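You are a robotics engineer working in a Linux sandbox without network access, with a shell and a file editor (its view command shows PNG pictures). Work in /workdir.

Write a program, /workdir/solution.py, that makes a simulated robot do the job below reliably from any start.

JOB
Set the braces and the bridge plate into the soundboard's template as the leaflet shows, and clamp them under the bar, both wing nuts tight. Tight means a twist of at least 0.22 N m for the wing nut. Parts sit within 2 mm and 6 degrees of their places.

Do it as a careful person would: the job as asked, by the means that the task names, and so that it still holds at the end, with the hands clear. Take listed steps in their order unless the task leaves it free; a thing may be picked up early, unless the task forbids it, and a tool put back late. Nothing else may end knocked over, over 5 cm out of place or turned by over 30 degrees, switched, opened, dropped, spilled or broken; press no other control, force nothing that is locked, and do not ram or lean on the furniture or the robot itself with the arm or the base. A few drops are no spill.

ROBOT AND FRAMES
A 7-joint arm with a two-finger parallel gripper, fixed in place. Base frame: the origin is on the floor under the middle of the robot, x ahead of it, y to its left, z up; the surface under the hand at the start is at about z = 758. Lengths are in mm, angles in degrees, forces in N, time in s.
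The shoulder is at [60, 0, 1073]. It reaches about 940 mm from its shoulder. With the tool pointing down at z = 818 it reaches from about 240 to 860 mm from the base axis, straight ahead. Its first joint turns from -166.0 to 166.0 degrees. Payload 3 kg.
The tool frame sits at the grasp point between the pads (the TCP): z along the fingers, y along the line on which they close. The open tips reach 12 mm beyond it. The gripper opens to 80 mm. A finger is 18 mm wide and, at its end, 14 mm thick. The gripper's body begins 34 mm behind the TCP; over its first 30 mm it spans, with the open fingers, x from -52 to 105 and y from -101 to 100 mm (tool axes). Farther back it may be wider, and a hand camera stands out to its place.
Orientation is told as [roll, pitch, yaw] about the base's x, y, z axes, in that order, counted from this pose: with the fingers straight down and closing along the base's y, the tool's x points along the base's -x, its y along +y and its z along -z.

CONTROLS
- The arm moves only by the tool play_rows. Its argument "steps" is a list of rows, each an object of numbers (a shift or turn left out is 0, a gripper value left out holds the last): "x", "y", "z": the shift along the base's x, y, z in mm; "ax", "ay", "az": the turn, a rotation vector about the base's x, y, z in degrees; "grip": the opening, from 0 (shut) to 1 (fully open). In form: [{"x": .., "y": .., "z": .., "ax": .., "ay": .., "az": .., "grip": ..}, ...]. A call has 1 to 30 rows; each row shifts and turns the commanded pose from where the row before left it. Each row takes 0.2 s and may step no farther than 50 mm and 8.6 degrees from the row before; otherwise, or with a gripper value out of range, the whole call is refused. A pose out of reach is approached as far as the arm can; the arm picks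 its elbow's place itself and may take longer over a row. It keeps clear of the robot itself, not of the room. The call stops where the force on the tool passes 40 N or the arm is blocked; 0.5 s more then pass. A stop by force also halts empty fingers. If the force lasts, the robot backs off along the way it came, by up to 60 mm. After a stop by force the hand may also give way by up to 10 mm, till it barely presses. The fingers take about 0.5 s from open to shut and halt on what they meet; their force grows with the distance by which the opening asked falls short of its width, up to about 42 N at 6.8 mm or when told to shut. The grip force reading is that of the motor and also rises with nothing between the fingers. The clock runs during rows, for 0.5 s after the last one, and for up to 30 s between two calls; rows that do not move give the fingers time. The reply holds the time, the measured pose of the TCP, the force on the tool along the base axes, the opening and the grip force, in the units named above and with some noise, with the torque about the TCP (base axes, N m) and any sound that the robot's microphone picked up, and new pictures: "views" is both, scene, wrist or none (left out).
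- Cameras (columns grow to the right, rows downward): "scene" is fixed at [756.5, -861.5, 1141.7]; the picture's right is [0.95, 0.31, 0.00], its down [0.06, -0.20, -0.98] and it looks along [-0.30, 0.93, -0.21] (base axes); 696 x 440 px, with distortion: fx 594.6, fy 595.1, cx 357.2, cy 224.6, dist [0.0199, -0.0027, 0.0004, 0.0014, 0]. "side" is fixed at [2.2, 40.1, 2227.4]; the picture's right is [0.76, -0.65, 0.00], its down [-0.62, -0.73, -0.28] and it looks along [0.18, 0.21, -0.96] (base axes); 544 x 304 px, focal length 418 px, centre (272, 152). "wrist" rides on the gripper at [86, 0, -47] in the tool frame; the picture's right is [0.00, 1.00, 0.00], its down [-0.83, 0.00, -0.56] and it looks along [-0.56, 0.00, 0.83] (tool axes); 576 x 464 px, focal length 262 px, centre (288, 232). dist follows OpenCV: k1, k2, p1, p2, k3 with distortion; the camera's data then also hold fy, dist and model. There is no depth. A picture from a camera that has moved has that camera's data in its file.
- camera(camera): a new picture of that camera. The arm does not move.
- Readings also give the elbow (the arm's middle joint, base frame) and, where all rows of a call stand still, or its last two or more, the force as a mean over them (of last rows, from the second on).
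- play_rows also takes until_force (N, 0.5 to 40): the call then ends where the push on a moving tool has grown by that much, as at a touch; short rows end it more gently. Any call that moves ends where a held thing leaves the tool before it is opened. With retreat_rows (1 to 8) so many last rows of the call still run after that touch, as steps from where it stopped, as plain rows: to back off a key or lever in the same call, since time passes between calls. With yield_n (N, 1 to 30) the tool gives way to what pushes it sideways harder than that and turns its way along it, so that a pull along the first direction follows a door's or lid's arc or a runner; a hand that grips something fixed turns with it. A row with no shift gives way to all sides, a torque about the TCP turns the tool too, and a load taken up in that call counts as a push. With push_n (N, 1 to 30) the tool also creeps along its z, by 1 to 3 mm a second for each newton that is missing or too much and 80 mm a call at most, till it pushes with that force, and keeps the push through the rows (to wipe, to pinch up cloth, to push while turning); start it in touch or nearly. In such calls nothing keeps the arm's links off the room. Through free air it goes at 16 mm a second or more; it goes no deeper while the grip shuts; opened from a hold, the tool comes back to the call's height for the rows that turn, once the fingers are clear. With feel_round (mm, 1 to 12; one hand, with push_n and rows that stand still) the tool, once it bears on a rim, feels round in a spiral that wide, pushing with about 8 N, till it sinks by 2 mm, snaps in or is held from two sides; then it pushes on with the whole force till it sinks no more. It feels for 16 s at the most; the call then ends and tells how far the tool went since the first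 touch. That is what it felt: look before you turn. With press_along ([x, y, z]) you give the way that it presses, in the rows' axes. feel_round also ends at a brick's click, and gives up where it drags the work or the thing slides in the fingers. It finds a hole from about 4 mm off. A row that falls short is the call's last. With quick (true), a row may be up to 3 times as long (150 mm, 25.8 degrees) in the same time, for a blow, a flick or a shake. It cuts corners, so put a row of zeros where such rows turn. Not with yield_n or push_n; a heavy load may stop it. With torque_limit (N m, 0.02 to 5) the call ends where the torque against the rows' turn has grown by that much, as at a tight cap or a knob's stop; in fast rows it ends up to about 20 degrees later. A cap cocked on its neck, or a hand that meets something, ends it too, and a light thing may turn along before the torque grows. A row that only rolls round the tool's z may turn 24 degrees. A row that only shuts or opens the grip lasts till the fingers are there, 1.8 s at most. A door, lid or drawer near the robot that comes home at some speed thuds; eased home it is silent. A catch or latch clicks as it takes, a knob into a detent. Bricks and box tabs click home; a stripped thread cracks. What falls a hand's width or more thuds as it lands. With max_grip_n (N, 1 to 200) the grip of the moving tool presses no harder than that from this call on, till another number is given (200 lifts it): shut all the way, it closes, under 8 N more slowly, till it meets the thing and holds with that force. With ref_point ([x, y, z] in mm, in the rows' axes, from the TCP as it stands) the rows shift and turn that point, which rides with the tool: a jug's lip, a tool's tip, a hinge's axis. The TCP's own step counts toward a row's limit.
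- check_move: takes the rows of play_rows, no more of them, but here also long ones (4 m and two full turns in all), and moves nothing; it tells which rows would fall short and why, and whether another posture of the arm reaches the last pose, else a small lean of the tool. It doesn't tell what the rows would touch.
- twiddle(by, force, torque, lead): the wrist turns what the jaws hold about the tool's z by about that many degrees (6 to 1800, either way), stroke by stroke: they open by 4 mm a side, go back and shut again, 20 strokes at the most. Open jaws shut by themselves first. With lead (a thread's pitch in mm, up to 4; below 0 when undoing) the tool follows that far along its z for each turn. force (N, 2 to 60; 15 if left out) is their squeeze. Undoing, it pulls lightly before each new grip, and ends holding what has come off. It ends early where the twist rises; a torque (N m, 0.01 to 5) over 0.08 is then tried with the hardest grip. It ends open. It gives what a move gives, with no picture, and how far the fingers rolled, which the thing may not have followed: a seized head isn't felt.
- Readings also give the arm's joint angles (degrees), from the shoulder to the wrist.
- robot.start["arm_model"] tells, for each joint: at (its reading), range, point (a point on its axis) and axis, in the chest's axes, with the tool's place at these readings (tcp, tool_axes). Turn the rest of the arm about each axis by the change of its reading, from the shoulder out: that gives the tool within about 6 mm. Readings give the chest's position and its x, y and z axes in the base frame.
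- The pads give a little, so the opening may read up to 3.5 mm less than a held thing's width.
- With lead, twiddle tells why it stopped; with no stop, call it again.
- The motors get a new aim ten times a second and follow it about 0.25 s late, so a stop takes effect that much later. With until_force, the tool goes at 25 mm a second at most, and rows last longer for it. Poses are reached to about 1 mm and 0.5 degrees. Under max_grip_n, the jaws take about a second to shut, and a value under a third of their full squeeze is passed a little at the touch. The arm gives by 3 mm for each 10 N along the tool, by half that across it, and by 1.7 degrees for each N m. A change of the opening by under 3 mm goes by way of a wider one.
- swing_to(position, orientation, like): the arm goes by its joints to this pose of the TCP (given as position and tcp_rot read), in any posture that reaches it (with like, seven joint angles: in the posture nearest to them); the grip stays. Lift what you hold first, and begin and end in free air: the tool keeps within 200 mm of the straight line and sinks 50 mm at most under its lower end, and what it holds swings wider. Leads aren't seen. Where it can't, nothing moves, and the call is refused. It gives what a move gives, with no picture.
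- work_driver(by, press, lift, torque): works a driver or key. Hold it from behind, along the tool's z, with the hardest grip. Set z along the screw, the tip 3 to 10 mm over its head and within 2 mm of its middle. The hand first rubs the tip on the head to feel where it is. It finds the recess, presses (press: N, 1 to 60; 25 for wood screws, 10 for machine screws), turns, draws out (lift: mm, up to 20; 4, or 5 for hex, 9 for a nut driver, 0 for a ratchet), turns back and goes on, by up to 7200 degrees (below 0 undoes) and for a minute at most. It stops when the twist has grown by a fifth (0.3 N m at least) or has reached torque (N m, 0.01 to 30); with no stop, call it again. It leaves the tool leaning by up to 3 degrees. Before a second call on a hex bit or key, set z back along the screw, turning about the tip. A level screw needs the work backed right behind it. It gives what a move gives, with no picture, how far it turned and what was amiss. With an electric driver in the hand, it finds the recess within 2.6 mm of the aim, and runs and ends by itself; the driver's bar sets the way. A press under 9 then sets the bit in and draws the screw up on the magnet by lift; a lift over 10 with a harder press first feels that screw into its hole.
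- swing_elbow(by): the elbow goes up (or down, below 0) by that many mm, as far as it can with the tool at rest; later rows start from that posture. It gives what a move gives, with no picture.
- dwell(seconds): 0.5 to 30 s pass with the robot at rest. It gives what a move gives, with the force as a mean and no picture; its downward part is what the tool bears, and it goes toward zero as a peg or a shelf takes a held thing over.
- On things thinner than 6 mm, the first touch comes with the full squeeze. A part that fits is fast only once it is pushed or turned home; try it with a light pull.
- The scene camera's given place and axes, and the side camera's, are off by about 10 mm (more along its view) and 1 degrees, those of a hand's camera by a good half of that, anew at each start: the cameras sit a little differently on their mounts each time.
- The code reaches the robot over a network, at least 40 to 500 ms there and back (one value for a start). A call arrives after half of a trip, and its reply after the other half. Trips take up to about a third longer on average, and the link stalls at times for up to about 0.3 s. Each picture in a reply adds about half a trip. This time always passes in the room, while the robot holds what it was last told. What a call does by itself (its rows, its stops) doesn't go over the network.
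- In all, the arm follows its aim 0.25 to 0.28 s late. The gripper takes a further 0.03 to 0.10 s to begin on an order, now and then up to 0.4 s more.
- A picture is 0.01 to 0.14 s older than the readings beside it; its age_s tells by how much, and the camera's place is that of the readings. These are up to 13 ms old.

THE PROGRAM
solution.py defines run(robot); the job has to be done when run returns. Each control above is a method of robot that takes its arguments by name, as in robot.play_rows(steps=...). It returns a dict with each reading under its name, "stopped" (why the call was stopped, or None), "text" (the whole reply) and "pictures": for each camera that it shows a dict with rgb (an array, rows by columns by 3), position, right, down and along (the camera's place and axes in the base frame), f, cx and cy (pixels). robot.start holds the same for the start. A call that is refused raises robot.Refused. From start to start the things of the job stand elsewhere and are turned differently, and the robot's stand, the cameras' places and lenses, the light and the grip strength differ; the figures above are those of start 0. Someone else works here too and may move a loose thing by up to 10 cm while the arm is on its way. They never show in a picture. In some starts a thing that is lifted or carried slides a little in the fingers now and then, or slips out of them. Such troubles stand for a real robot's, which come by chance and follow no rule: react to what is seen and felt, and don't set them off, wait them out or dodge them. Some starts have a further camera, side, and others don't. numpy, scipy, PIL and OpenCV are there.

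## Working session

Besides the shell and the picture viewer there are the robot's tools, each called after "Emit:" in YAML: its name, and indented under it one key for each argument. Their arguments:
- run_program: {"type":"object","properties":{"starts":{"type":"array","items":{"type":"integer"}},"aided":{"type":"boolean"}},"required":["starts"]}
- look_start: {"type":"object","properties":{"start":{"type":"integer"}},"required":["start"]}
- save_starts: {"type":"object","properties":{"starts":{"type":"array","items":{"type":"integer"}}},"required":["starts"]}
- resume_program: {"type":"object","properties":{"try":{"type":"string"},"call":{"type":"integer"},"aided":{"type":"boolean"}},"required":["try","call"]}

Start 0 reads:
clock: 0.0
position: [164.5, 429.9, 1045.4]
tcp_rot: [0.0, 0.0, 0.0]
contact_force: [0.2, -0.5, 0.5]
torque: [0.0, 0.04, 0.02]
finger_gap: 79.9
grip_force: 0.1
joint angles: [76.3, -16.3, 0.0, 140.4, 0.0, 55.9, 76.3]
elbow: [58.7, -6.1, 1400.7]
chest position: [-0.0, 0.2, 1072.8]
chest axes: [[1.0, 0.0, 0.0], [0.0, 1.0, 0.0], [0.0, 0.0, 1.0]]
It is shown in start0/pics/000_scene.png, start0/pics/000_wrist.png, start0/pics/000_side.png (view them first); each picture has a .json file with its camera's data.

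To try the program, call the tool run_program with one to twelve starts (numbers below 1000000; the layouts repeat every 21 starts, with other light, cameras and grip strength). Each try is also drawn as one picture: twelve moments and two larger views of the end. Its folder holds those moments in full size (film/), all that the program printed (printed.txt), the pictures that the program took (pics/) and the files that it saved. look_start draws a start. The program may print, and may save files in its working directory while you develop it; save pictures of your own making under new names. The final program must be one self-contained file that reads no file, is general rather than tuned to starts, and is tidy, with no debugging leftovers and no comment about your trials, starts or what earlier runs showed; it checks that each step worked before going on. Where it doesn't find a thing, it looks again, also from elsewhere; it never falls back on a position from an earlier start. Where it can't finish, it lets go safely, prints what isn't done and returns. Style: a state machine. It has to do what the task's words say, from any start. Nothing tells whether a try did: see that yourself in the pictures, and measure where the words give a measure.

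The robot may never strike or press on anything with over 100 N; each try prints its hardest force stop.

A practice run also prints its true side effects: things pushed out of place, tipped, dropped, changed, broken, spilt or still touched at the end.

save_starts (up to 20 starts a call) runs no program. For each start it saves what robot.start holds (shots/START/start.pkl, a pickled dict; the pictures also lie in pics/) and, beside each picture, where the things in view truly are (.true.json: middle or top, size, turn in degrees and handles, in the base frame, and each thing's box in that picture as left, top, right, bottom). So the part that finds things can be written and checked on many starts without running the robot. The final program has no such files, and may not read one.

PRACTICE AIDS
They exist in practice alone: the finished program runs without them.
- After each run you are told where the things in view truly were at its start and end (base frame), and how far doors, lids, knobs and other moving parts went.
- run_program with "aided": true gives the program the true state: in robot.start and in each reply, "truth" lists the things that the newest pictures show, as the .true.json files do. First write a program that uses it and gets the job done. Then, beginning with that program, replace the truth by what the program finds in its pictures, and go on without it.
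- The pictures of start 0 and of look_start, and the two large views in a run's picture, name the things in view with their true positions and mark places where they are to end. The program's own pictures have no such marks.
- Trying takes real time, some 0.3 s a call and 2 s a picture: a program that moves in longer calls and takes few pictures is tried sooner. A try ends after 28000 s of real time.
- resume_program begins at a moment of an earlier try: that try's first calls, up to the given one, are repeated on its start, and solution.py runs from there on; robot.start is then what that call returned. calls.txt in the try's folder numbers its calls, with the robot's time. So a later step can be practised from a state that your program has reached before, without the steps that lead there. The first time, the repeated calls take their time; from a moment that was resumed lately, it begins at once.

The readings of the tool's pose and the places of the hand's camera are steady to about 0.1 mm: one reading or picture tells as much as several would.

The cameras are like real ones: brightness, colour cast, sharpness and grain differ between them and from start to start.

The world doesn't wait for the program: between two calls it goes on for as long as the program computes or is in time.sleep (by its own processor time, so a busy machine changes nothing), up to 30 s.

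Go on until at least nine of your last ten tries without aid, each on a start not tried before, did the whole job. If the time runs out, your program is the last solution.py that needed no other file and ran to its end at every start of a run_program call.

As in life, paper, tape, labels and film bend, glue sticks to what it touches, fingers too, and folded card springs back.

```bash
cd /workdir; ls -laR . | head -50; cat start0/pics/*.json; nproc; free -g; python3 -c "import cv2, numpy, scipy; print(cv2.__version__, numpy.__version__, scipy.__version__)"
```

```text
.:
total 16
drwxr-xr-x  4 agent agent 4096 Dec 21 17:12 .
drwxr-xr-x 22 root  root  4096 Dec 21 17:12 ..
drwxr-xr-x  2 agent agent 4096 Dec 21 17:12 pics
drwxr-xr-x  3 agent agent 4096 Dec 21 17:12 start0

./pics:
total 8
drwxr-xr-x 2 agent agent 4096 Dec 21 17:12 .
drwxr-xr-x 4 agent agent 4096 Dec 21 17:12 ..

./start0:
total 12
drwxr-xr-x 3 agent agent 4096 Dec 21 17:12 .
drwxr-xr-x 4 agent agent 4096 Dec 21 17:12 ..
drwxr-xr-x 2 agent agent 4096 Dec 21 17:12 pics

./start0/pics:
total 1036
drwxr-xr-x 2 agent agent   4096 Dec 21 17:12 .
drwxr-xr-x 3 agent agent   4096 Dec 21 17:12 ..
-rw-r--r-- 1 agent agent    274 Jan  1  1970 000_scene.json
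-rw-r--r-- 1 agent agent 384890 Jan  1  1970 000_scene.png
-rw-r--r-- 1 agent agent    192 Jan  1  1970 000_side.json
-rw-r--r-- 1 agent agent 273029 Jan  1  1970 000_side.png
-rw-r--r-- 1 agent agent    192 Jan  1  1970 000_wrist.json
-rw-r--r-- 1 agent agent 379711 Jan  1  1970 000_wrist.png
{"position": [756.5, -861.5, 1141.7], "right": [0.9521, 0.3057, 0.0], "down": [0.0639, -0.1991, -0.9779], "along": [-0.2989, 0.9311, -0.2091], "f": 594.6, "cx": 357.2, "cy": 224.6, "fy": 595.1, "dist": [0.0199, -0.0027, 0.0004, 0.0014, 0], "model": "radial", "age_s": 0.103}{"position": [2.2, 40.1, 2227.4], "right": [0.7633, -0.646, 0.0], "down": [-0.6208, -0.7335, -0.2768], "along": [0.1788, 0.2113, -0.9609], "f": 417.6, "cx": 272.0, "cy": 152.0, "age_s": 0.103}{"position": [78.4, 429.4, 1092.5], "right": [-0.0005, 1.0, 0.0005], "down": [0.8267, 0.0002, 0.5626], "along": [0.5626, 0.0007, -0.8267], "f": 261.7, "cx": 288.0, "cy": 232.0, "age_s": 0.105}2
               total        used        free      shared  buff/cache   available
Mem:               3           0           3           0           0           3
Swap:              0           0           0
4.12.0 2.3.5 1.16.1
```

View /workdir/start0/pics/000_scene.png

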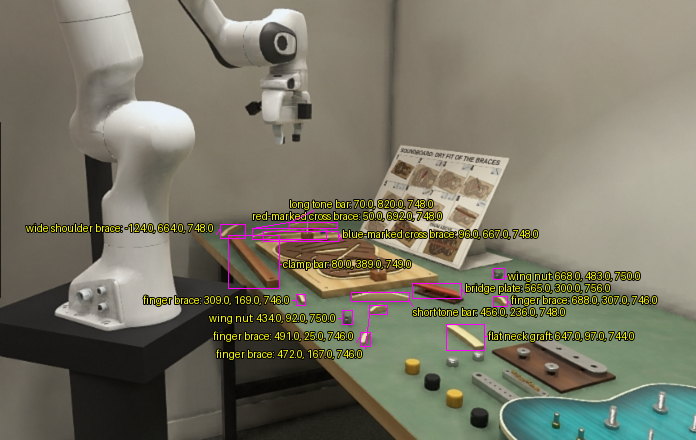

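View /workdir/start0/pics/000_wrist.png

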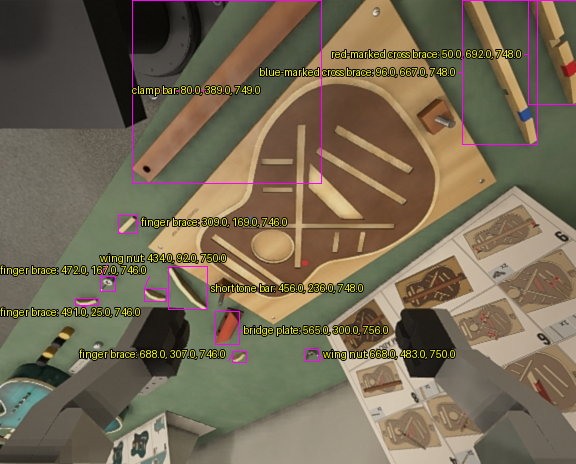

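View /workdir/start0/pics/000_side.png

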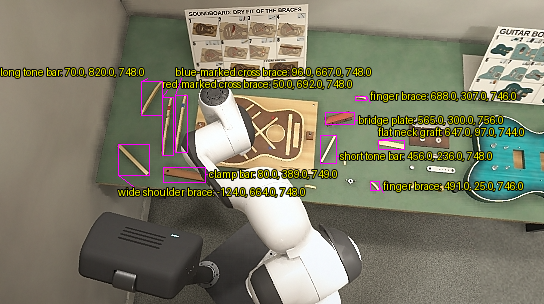

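Emit:
save_starts:
  starts: [0,1,2,3,4,5,6,7,8,9,10,11,12,13,14,15,16,17,18,19]

```text
shots/0: start.pkl, pics/000_scene.true.json, pics/000_wrist.true.json, pics/000_side.true.json
shots/1: start.pkl, pics/000_scene.true.json, pics/000_wrist.true.json, pics/000_side.true.json
shots/2: start.pkl, pics/000_scene.true.json, pics/000_wrist.true.json, pics/000_side.true.json
shots/3: start.pkl, pics/000_scene.true.json, pics/000_wrist.true.json, pics/000_side.true.json
shots/4: start.pkl, pics/000_scene.true.json, pics/000_wrist.true.json, pics/000_side.true.json
shots/5: start.pkl, pics/000_scene.true.json, pics/000_wrist.true.json, pics/000_side.true.json
shots/6: start.pkl, pics/000_scene.true.json, pics/000_wrist.true.json, pics/000_side.true.json
shots/7: start.pkl, pics/000_scene.true.json, pics/000_wrist.true.json, pics/000_side.true.json
shots/8: start.pkl, pics/000_scene.true.json, pics/000_wrist.true.json, pics/000_side.true.json
shots/9: start.pkl, pics/000_scene.true.json, pics/000_wrist.true.json, pics/000_side.true.json
shots/10: start.pkl, pics/000_scene.true.json, pics/000_wrist.true.json, pics/000_side.true.json
shots/11: start.pkl, pics/000_scene.true.json, pics/000_wrist.true.json, pics/000_side.true.json
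shots/12: start.pkl, pics/000_scene.true.json, pics/000_wrist.true.json, pics/000_side.true.json
shots/13: start.pkl, pics/000_scene.true.json, pics/000_wrist.true.json, pics/000_side.true.json
shots/14: start.pkl, pics/000_scene.true.json, pics/000_wrist.true.json, pics/000_side.true.json
shots/15: start.pkl, pics/000_scene.true.json, pics/000_wrist.true.json, pics/000_side.true.json
shots/16: start.pkl, pics/000_scene.true.json, pics/000_wrist.true.json, pics/000_side.true.json
shots/17: start.pkl, pics/000_scene.true.json, pics/000_wrist.true.json, pics/000_side.true.json
shots/18: start.pkl, pics/000_scene.true.json, pics/000_wrist.true.json, pics/000_side.true.json
shots/19: start.pkl, pics/000_scene.true.json, pics/000_wrist.true.json, pics/000_side.true.json
```

Emit:
save_starts:
  starts: [20]

```text
shots/20: start.pkl, pics/000_scene.true.json, pics/000_wrist.true.json, pics/000_side.true.json
```

```bash
cd /workdir; ls shots/0 shots/0/pics; cat shots/0/pics/000_scene.true.json; echo; cat shots/0/pics/000_wrist.true.json; echo;  cat shots/0/pics/000_side.true.json; python3 -c "
import pickle
d=pickle.load(open('shots/0/start.pkl','rb'))
for k,v in d.items():
    if k=='pictures':
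        for c,p in v.items(): print(c,{a:(b if a!='rgb' else b.shape) for a,b in p.items()})
    else: print(k,v)
"
```

```text
shots/0:
pics
start.pkl

shots/0/pics:
000_scene.json
000_scene.png
000_scene.true.json
000_side.json
000_side.png
000_side.true.json
000_wrist.json
000_wrist.png
000_wrist.true.json
{"time_s": 0.0, "things": [{"name": "red-marked cross brace", "centre": [50.0, 692.0, 748.0], "size": [230.0, 8.0, 16.0], "yaw": 46.0, "tilt": 0, "foot_top_z": [740.0, 756.0], "box": [252, 228, 326, 239]}, {"name": "blue-marked cross brace", "centre": [96.0, 667.0, 748.0], "size": [230.0, 8.0, 16.0], "yaw": 44.0, "tilt": 0, "foot_top_z": [740.0, 756.0], "box": [263, 231, 338, 241]}, {"name": "wide shoulder brace", "centre": [-124.0, 664.0, 748.0], "size": [160.0, 12.0, 16.0], "yaw": 97.0, "tilt": 0, "foot_top_z": [740.0, 756.0], "box": [220, 224, 245, 238]}, {"name": "long tone bar", "centre": [70.0, 820.0, 748.0], "size": [150.0, 8.0, 16.0], "yaw": 24.0, "tilt": 0, "foot_top_z": [740.0, 756.0], "box": [289, 222, 337, 228]}, {"name": "short tone bar", "centre": [456.0, 236.0, 748.0], "size": [118.0, 8.0, 16.0], "yaw": 22.0, "tilt": 0, "foot_top_z": [740.0, 756.0], "box": [351, 292, 409, 301]}, {"name": "finger brace", "centre": [688.0, 307.0, 746.0], "size": [40.0, 7.0, 13.0], "yaw": -51.0, "tilt": 0, "foot_top_z": [740.0, 753.0], "box": [493, 296, 507, 306]}, {"name": "finger brace", "centre": [491.0, 25.0, 746.0], "size": [40.0, 7.0, 13.0], "yaw": 92.0, "tilt": 0, "foot_top_z": [740.0, 753.0], "box": [360, 332, 370, 346]}, {"name": "finger brace", "centre": [309.0, 169.0, 746.0], "size": [40.0, 7.0, 13.0], "yaw": -50.0, "tilt": 0, "foot_top_z": [740.0, 753.0], "box": [296, 294, 305, 305]}, {"name": "finger brace", "centre": [472.0, 167.0, 746.0], "size": [40.0, 7.0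, 13.0], "yaw": 54.0, "tilt": 0, "foot_top_z": [740.0, 753.0], "box": [369, 305, 387, 314]}, {"name": "flat neck graft", "centre": [647.0, 97.0, 744.0], "size": [96.0, 18.0, 9.0], "yaw": -51.0, "tilt": 0, "foot_top_z": [740.0, 749.0], "box": [446, 324, 484, 350]}, {"name": "bridge plate", "centre": [565.0, 300.0, 756.0], "size": [24.0, 120.0, 5.0], "yaw": 66.0, "tilt": 0, "foot_top_z": [754.0, 759.0], "box": [412, 283, 461, 298]}, {"name": "clamp bar", "centre": [80.0, 389.0, 749.0], "size": [434.0, 28.0, 18.0], "yaw": -49.0, "tilt": 0, "foot_top_z": [740.0, 758.0], "box": [228, 235, 279, 288]}, {"name": "wing nut", "centre": [434.0, 92.0, 750.0], "size": [39.0, 16.0, 20.0], "yaw": 133.0, "tilt": 0, "foot_top_z": [740.0, 760.0], "box": [342, 310, 352, 324]}, {"name": "wing nut", "centre": [668.0, 483.0, 750.0], "size": [39.0, 16.0, 20.0], "yaw": 128.0, "tilt": 0, "foot_top_z": [740.0, 760.0], "box": [493, 268, 504, 279]}]}
{"time_s": 0.0, "things": [{"name": "red-marked cross brace", "centre": [50.0, 692.0, 748.0], "size": [230.0, 8.0, 16.0], "yaw": 46.0, "tilt": 0, "foot_top_z": [740.0, 756.0], "box": [528, 0, 576, 104]}, {"name": "blue-marked cross brace", "centre": [96.0, 667.0, 748.0], "size": [230.0, 8.0, 16.0], "yaw": 44.0, "tilt": 0, "foot_top_z": [740.0, 756.0], "box": [462, 0, 537, 144]}, {"name": "wide shoulder brace", "centre": [-124.0, 664.0, 748.0], "size": [160.0, 12.0, 16.0], "yaw": 97.0, "tilt": 0, "foot_top_z": [740.0, 756.0]}, {"name": "long tone bar", "centre": [70.0, 820.0, 748.0], "size": [150.0, 8.0, 16.0], "yaw": 24.0, "tilt": 0, "foot_top_z": [740.0, 756.0]}, {"name": "short tone bar", "centre": [456.0, 236.0, 748.0], "size": [118.0, 8.0, 16.0], "yaw": 22.0, "tilt": 0, "foot_top_z": [740.0, 756.0], "box": [168, 266, 207, 309]}, {"name": "finger brace",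 "centre": [688.0, 307.0, 746.0], "size": [40.0, 7.0, 13.0], "yaw": -51.0, "tilt": 0, "foot_top_z": [740.0, 753.0], "box": [232, 351, 246, 362]}, {"name": "finger brace", "centre": [491.0, 25.0, 746.0], "size": [40.0, 7.0, 13.0], "yaw": 92.0, "tilt": 0, "foot_top_z": [740.0, 753.0], "box": [75, 298, 98, 305]}, {"name": "finger brace", "centre": [309.0, 169.0, 746.0], "size": [40.0, 7.0, 13.0], "yaw": -50.0, "tilt": 0, "foot_top_z": [740.0, 753.0], "box": [118, 215, 137, 233]}, {"name": "finger brace", "centre": [472.0, 167.0, 746.0], "size": [40.0, 7.0, 13.0], "yaw": 54.0, "tilt": 0, "foot_top_z": [740.0, 753.0], "box": [144, 288, 166, 301]}, {"name": "flat neck graft", "centre": [647.0, 97.0, 744.0], "size": [96.0, 18.0, 9.0], "yaw": -51.0, "tilt": 0, "foot_top_z": [740.0, 749.0]}, {"name": "bridge plate", "centre": [565.0, 300.0, 756.0], "size": [24.0, 120.0, 5.0], "yaw": 66.0, "tilt": 0, "foot_top_z": [754.0, 759.0], "box": [215, 311, 239, 344]}, {"name": "clamp bar", "centre": [80.0, 389.0, 749.0], "size": [434.0, 28.0, 18.0], "yaw": -49.0, "tilt": 0, "foot_top_z": [740.0, 758.0], "box": [132, 0, 321, 183]}, {"name": "wing nut", "centre": [434.0, 92.0, 750.0], "size": [39.0, 16.0, 20.0], "yaw": 133.0, "tilt": 0, "foot_top_z": [740.0, 760.0], "box": [100, 276, 115, 291]}, {"name": "wing nut", "centre": [668.0, 483.0, 750.0], "size": [39.0, 16.0, 20.0], "yaw": 128.0, "tilt": 0, "foot_top_z": [740.0, 760.0], "box": [305, 349, 319, 361]}]}
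{"time_s": 0.0, "things": [{"name": "red-marked cross brace", "centre": [50.0, 692.0, 748.0], "size": [230.0, 8.0, 16.0], "yaw": 46.0, "tilt": 0, "foot_top_z": [740.0, 756.0], "box": [162, 97, 173, 155]}, {"name": "blue-marked cross brace", "centre": [96.0, 667.0, 748.0], "size": [230.0, 8.0, 16.0], "yaw": 44.0, "tilt": 0, "foot_top_z": [740.0, 756.0], "box": [175, 95, 187, 152]}, {"name": "wide shoulder brace", "centre": [-124.0, 664.0, 748.0], "size": [160.0, 12.0, 16.0], "yaw": 97.0, "tilt": 0, "foot_top_z": [740.0, 756.0], "box": [118, 144, 149, 175]}, {"name": "long tone bar", "centre": [70.0, 820.0, 748.0], "size": [150.0, 8.0, 16.0], "yaw": 24.0, "tilt": 0, "foot_top_z": [740.0, 756.0], "box": [141, 81, 162, 115]}, {"name": "short tone bar", "centre": [456.0, 236.0, 748.0], "size": [118.0, 8.0, 16.0], "yaw": 22.0, "tilt": 0, "foot_top_z": [740.0, 756.0], "box": [320, 135, 336, 163]}, {"name": "finger brace", "centre": [688.0, 307.0, 746.0], "size": [40.0, 7.0, 13.0], "yaw": -51.0, "tilt": 0, "foot_top_z": [740.0, 753.0], "box": [355, 96, 366, 100]}, {"name": "finger brace", "centre": [491.0, 25.0, 746.0], "size": [40.0, 7.0, 13.0], "yaw": 92.0, "tilt": 0, "foot_top_z": [740.0, 753.0], "box": [370, 181, 379, 190]}, {"name": "finger brace", "centre": [309.0, 169.0, 746.0], "size": [40.0, 7.0, 13.0], "yaw": -50.0, "tilt": 0, "foot_top_z": [740.0, 753.0]}, {"name": "finger brace", "centre": [472.0, 167.0, 746.0], "size": [40.0, 7.0, 13.0], "yaw": 54.0, "tilt": 0, "foot_top_z": [740.0, 753.0]}, {"name": "flat neck graft", "centre": [647.0, 97.0, 744.0], "size": [96.0, 18.0, 9.0], "yaw": -51.0, "tilt": 0, "foot_top_z": [740.0, 749.0], "box": [378, 140, 404, 149]}, {"name": "bridge plate", "centre": [565.0, 300.0, 756.0], "size": [24.0, 120.0, 5.0], "yaw": 66.0, "tilt":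 0, "foot_top_z": [754.0, 759.0], "box": [325, 112, 354, 124]}, {"name": "clamp bar", "centre": [80.0, 389.0, 749.0], "size": [434.0, 28.0, 18.0], "yaw": -49.0, "tilt": 0, "foot_top_z": [740.0, 758.0], "box": [163, 167, 205, 182]}, {"name": "wing nut", "centre": [434.0, 92.0, 750.0], "size": [39.0, 16.0, 20.0], "yaw": 133.0, "tilt": 0, "foot_top_z": [740.0, 760.0]}, {"name": "wing nut", "centre": [668.0, 483.0, 750.0], "size": [39.0, 16.0, 20.0], "yaw": 128.0, "tilt": 0, "foot_top_z": [740.0, 760.0]}]}stopped None
text clock: 0.0
position: [164.5, 429.9, 1045.4]
tcp_rot: [0.0, 0.0, 0.0]
contact_force: [0.2, -0.5, 0.5]
torque: [0.0, 0.04, 0.02]
finger_gap: 79.9
grip_force: 0.1
joint angles: [76.3, -16.3, 0.0, 140.4, 0.0, 55.9, 76.3]
elbow: [58.7, -6.1, 1400.7]
chest position: [-0.0, 0.2, 1072.8]
chest axes: [[1.0, 0.0, 0.0], [0.0, 1.0, 0.0], [0.0, 0.0, 1.0]]
clock 0.0
position [164.5, 429.9, 1045.4]
tcp_rot [0.0, 0.0, 0.0]
contact_force [0.2, -0.5, 0.5]
torque [0.0, 0.04, 0.02]
finger_gap 79.9
grip_force 0.1
joint angles [76.3, -16.3, 0.0, 140.4, 0.0, 55.9, 76.3]
elbow [58.7, -6.1, 1400.7]
chest position [-0.0, 0.2, 1072.8]
chest axes [[1.0, 0.0, 0.0], [0.0, 1.0, 0.0], [0.0, 0.0, 1.0]]
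scene {'position': array([ 756.5, -861.5, 1141.7]), 'right': array([0.9521, 0.3057, 0.    ]), 'down': array([ 0.0639, -0.1991, -0.9779]), 'along': array([-0.2989,  0.9311, -0.2091]), 'f': 594.6, 'cx': 357.2, 'cy': 224.6, 'fy': 595.1, 'dist': array([ 0.0199, -0.0027,  0.0004,  0.0014,  0.    ]), 'model': 'radial', 'age_s': 0.103, 'rgb': (440, 696, 3)}
wrist {'position': array([  78.4,  429.4, 1092.5]), 'right': array([-5.e-04,  1.e+00,  5.e-04]), 'down': array([8.267e-01, 2.000e-04, 5.626e-01]), 'along': array([ 5.626e-01,  7.000e-04, -8.267e-01]), 'f': 261.7, 'cx': 288.0, 'cy': 232.0, 'age_s': 0.105, 'rgb': (464, 576, 3)}
side {'position': array([2.2000e+00, 4.0100e+01, 2.2274e+03]), 'right': array([ 0.7633, -0.646 ,  0.    ]), 'down': array([-0.6208, -0.7335, -0.2768]), 'along': array([ 0.1788,  0.2113, -0.9609]), 'f': 417.6, 'cx': 272.0, 'cy': 152.0, 'age_s': 0.103, 'rgb': (304, 544, 3)}
arm_model {'at': [76.34, -16.3, -0.02, 140.4, -0.01, 55.9, 76.32], 'range': [[-164.0, 164.0], [-99.0, 99.0], [-164.0, 164.0], [6.0, 174.0], [-164.0, 164.0], [-33.0, 179.0], [-209.0, 119.0]], 'point': [[60.0, 0.0, 0.0], [60.0, 0.0, 0.0], [39.1, -86.2, 303.3], [57.8, -9.2, 326.5], [143.9, 344.7, 179.4], [143.9, 344.7, 179.4], [164.7, 430.1, 72.4]], 'axis': [[0.0, 0.0, 1.0], [-0.9717, 0.2362, 0.0], [-0.0663, -0.2727, 0.9598], [-0.9716, 0.2365, 0.0001], [0.1958, 0.8045, -0.5608], [-0.9717, 0.2364, -0.0001], [0.0001, -0.0001, -1.0]], 'slides': [False, False, False, False, False, False, False], 'tcp': [164.7, 430.1, -27.6], 'tool_axes': [[-1.0, 0.0, -0.0001], [0.0, 1.0, -0.0001], [0.0001, -0.0001, -1.0]]}
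```

```bash
cd /workdir; mkdir -p dev; cat > dev/mont.py <<'E'
import pickle,numpy as np,cv2,sys
for cam in ['wrist','scene','side']:
    ims=[]
    for s in range(21):
        d=pickle.load(open(f'shots/{s}/start.pkl','rb'))
        if cam in d['pictures']:
            im=d['pictures'][cam]['rgb'][:,:,::-1].copy()
            im=cv2.resize(im,(576,464) if cam=='wrist' else (640,400))
            cv2.putText(im,str(s),(5,25),0,1,(0,255,255),2)
            ims.append(im)
    for k in range(0,len(ims),9):
        g=ims[k:k+9]
        while len(g)%3: g.append(np.zeros_like(g[0]))
        cv2.imwrite(f'dev/m_{cam}_{k//9}.png',np.vstack([np.hstack(g[i:i+3]) for i in range(0,len(g),3)]))
for s in range(21):
    d=pickle.load(open(f'shots/{s}/start.pkl','rb'))
    print(s,d['position'],d['tcp_rot'],d['joint angles'],d['chest position'],{c:(p['rgb'].shape,round(p['f']),p.get('model')) for c,p in d['pictures'].items()})
E
python3 dev/mont.py
```

```text
0 [164.5, 429.9, 1045.4] [0.0, 0.0, 0.0] [76.3, -16.3, 0.0, 140.4, 0.0, 55.9, 76.3] [-0.0, 0.2, 1072.8] {'scene': ((440, 696, 3), 595, 'radial'), 'wrist': ((464, 576, 3), 262, None), 'side': ((304, 544, 3), 418, None)}
1 [243.7, 383.8, 1066.4] [0.0, 0.0, 0.0] [63.5, -20.8, 0.9, 141.3, 0.4, 59.4, 64.1] [-0.0, 0.1, 1072.9] {'scene': ((440, 696, 3), 508, 'radial'), 'wrist': ((464, 576, 3), 262, None), 'side': ((304, 544, 3), 274, None)}
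2 [417.5, 246.9, 1029.1] [0.0, 0.0, 0.0] [34.7, -16.5, 0.0, 143.2, 0.0, 53.3, 34.7] [0.1, 0.1, 1072.9] {'scene': ((440, 696, 3), 518, 'radial'), 'wrist': ((464, 576, 3), 262, None), 'side': ((304, 544, 3), 354, None)}
3 [400.9, 8.4, 1077.6] [0.0, 0.0, 0.0] [2.3, -38.0, -0.8, 153.1, -0.5, 64.9, 1.9] [0.1, 0.1, 1073.0] {'scene': ((440, 696, 3), 595, 'radial'), 'wrist': ((464, 576, 3), 262, None), 'side': ((304, 544, 3), 223, None)}
4 [215.9, 457.8, 1072.5] [0.0, 0.0, 0.0] [70.9, -10.8, 0.3, 130.6, 0.1, 60.2, 71.1] [-0.1, 0.1, 1073.0] {'scene': ((440, 696, 3), 486, 'radial'), 'wrist': ((464, 576, 3), 262, None), 'side': ((304, 544, 3), 382, None)}
5 [404.6, -125.9, 1070.4] [0.0, 0.0, 0.0] [-18.6, -32.3, -1.3, 150.2, -0.8, 62.1, -19.4] [0.0, -0.1, 1072.8] {'scene': ((440, 696, 3), 523, 'radial'), 'wrist': ((464, 576, 3), 262, None), 'side': ((304, 544, 3), 307, None)}
6 [304.0, -418.1, 1030.0] [0.0, 0.0, 0.0] [-57.5, -8.0, -2.2, 134.3, -0.4, 53.8, -59.4] [-0.2, 0.1, 1073.2] {'scene': ((440, 696, 3), 573, 'radial'), 'wrist': ((464, 576, 3), 262, None), 'side': ((304, 544, 3), 307, None)}
7 [455.0, 210.3, 1057.0] [0.0, 0.0, 0.0] [27.4, -16.3, 0.6, 138.6, 0.2, 57.7, 27.9] [-0.1, 0.1, 1073.0] {'scene': ((440, 696, 3), 595, 'radial'), 'wrist': ((464, 576, 3), 262, None), 'side': ((304, 544, 3), 418, None)}
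8 [285.7, 380.5, 1019.6] [0.0, 0.0, 0.0] [58.5, -14.3, 0.8, 142.6, 0.2, 51.7, 59.1] [-0.2, -0.0, 1072.8] {'scene': ((440, 696, 3), 595, 'radial'), 'wrist': ((464, 576, 3), 262, None), 'side': ((304, 544, 3), 350, None)}
9 [392.8, 16.4, 1035.2] [0.0, 0.0, 0.0] [6.7, -37.1, -3.9, 158.9, -2.8, 58.2, 5.1] [0.1, 0.1, 1073.0] {'scene': ((440, 696, 3), 550, 'radial'), 'wrist': ((464, 576, 3), 262, None), 'side': ((304, 544, 3), 289, None)}
10 [409.2, 28.6, 1093.3] [0.0, 0.0, 0.0] [4.2, -36.7, 0.4, 149.9, 0.3, 66.8, 4.4] [-0.1, -0.1, 1073.1] {'scene': ((440, 696, 3), 531, 'radial'), 'wrist': ((464, 576, 3), 262, None), 'side': ((304, 544, 3), 262, None)}
11 [454.2, -144.7, 1113.3] [0.0, 0.0, 0.0] [-18.6, -24.1, -1.3, 137.2, -0.6, 66.9, -19.6] [0.1, -0.1, 1073.1] {'scene': ((440, 696, 3), 595, 'radial'), 'wrist': ((464, 576, 3), 262, None), 'side': ((304, 544, 3), 351, None)}
12 [393.3, 117.1, 1052.6] [0.0, 0.0, 0.0] [23.3, -34.0, -3.8, 154.1, -2.4, 59.9, 21.4] [-0.1, -0.1, 1072.9] {'scene': ((440, 696, 3), 531, 'radial'), 'wrist': ((464, 576, 3), 262, None), 'side': ((304, 544, 3), 310, None)}
13 [498.6, 10.6, 1086.2] [0.0, 0.0, 0.0] [1.2, -19.5, 0.1, 137.2, 0.0, 62.3, 1.3] [-0.2, 0.1, 1073.0] {'scene': ((440, 696, 3), 595, 'radial'), 'wrist': ((464, 576, 3), 262, None), 'side': ((304, 544, 3), 285, None)}
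14 [366.5, 317.8, 1104.3] [0.0, 0.0, 0.0] [45.8, -19.8, 0.2, 134.7, 0.1, 65.1, 46.0] [0.1, -0.1, 1073.0] {'scene': ((440, 696, 3), 521, 'radial'), 'wrist': ((464, 576, 3), 262, None), 'side': ((304, 544, 3), 413, None)}
15 [338.3, 378.4, 1053.8] [0.0, 0.0, 0.0] [53.3, -12.1, 0.3, 134.9, 0.1, 57.2, 53.6] [-0.0, -0.0, 1073.1] {'scene': ((440, 696, 3), 490, 'radial'), 'wrist': ((464, 576, 3), 262, None), 'side': ((304, 544, 3), 258, None)}
16 [532.5, 1.1, 1090.9] [0.0, 0.0, 0.0] [0.1, -13.7, 0.0, 130.8, 0.0, 62.9, 0.1] [-0.0, -0.1, 1073.0] {'scene': ((440, 696, 3), 577, 'radial'), 'wrist': ((464, 576, 3), 262, None), 'side': ((304, 544, 3), 312, None)}
17 [413.0, 254.4, 1021.7] [0.0, 0.0, 0.0] [35.6, -15.8, 0.2, 143.7, 0.1, 52.1, 35.7] [0.1, -0.0, 1072.9] {'scene': ((440, 696, 3), 553, 'radial'), 'wrist': ((464, 576, 3), 262, None), 'side': ((304, 544, 3), 418, None)}
18 [483.8, -178.0, 1007.3] [0.0, 0.0, 0.0] [33.3, -17.9, -55.0, 139.8, -18.5, 52.2, -8.8] [0.1, -0.0, 1073.0] {'scene': ((440, 696, 3), 451, 'radial'), 'wrist': ((464, 576, 3), 262, None), 'side': ((304, 544, 3), 267, None)}
19 [478.0, 196.8, 1029.2] [0.0, 0.0, 0.0] [23.8, -11.7, 1.4, 138.4, 0.3, 53.4, 24.9] [0.0, -0.0, 1073.0] {'scene': ((440, 696, 3), 595, 'radial'), 'wrist': ((464, 576, 3), 262, None), 'side': ((304, 544, 3), 418, None)}
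20 [403.0, 78.9, 1089.8] [0.0, 0.0, 0.0] [12.1, -36.3, 0.7, 150.1, 0.5, 66.2, 12.6] [0.0, -0.0, 1072.8] {'scene': ((440, 696, 3), 497, 'radial'), 'wrist': ((464, 576, 3), 262, None), 'side': ((304, 544, 3), 243, None)}
```

Emit:
look_start:
  start: 1

```text
clock: 0.0
position: [243.7, 383.8, 1066.4]
tcp_rot: [0.0, 0.0, 0.0]
contact_force: [-0.5, 0.6, 0.6]
torque: [0.02, 0.0, -0.04]
finger_gap: 79.8
grip_force: 0.1
joint angles: [63.5, -20.8, 0.9, 141.3, 0.4, 59.4, 64.1]
elbow: [41.5, -31.9, 1399.1]
chest position: [-0.0, 0.1, 1072.9]
chest axes: [[1.0, 0.0, 0.0], [0.0, 1.0, 0.0], [0.0, 0.0, 1.0]]
pictures: runs/003_start1/pics/000_scene.png, runs/003_start1/pics/000_wrist.png, runs/003_start1/pics/000_side.png
```

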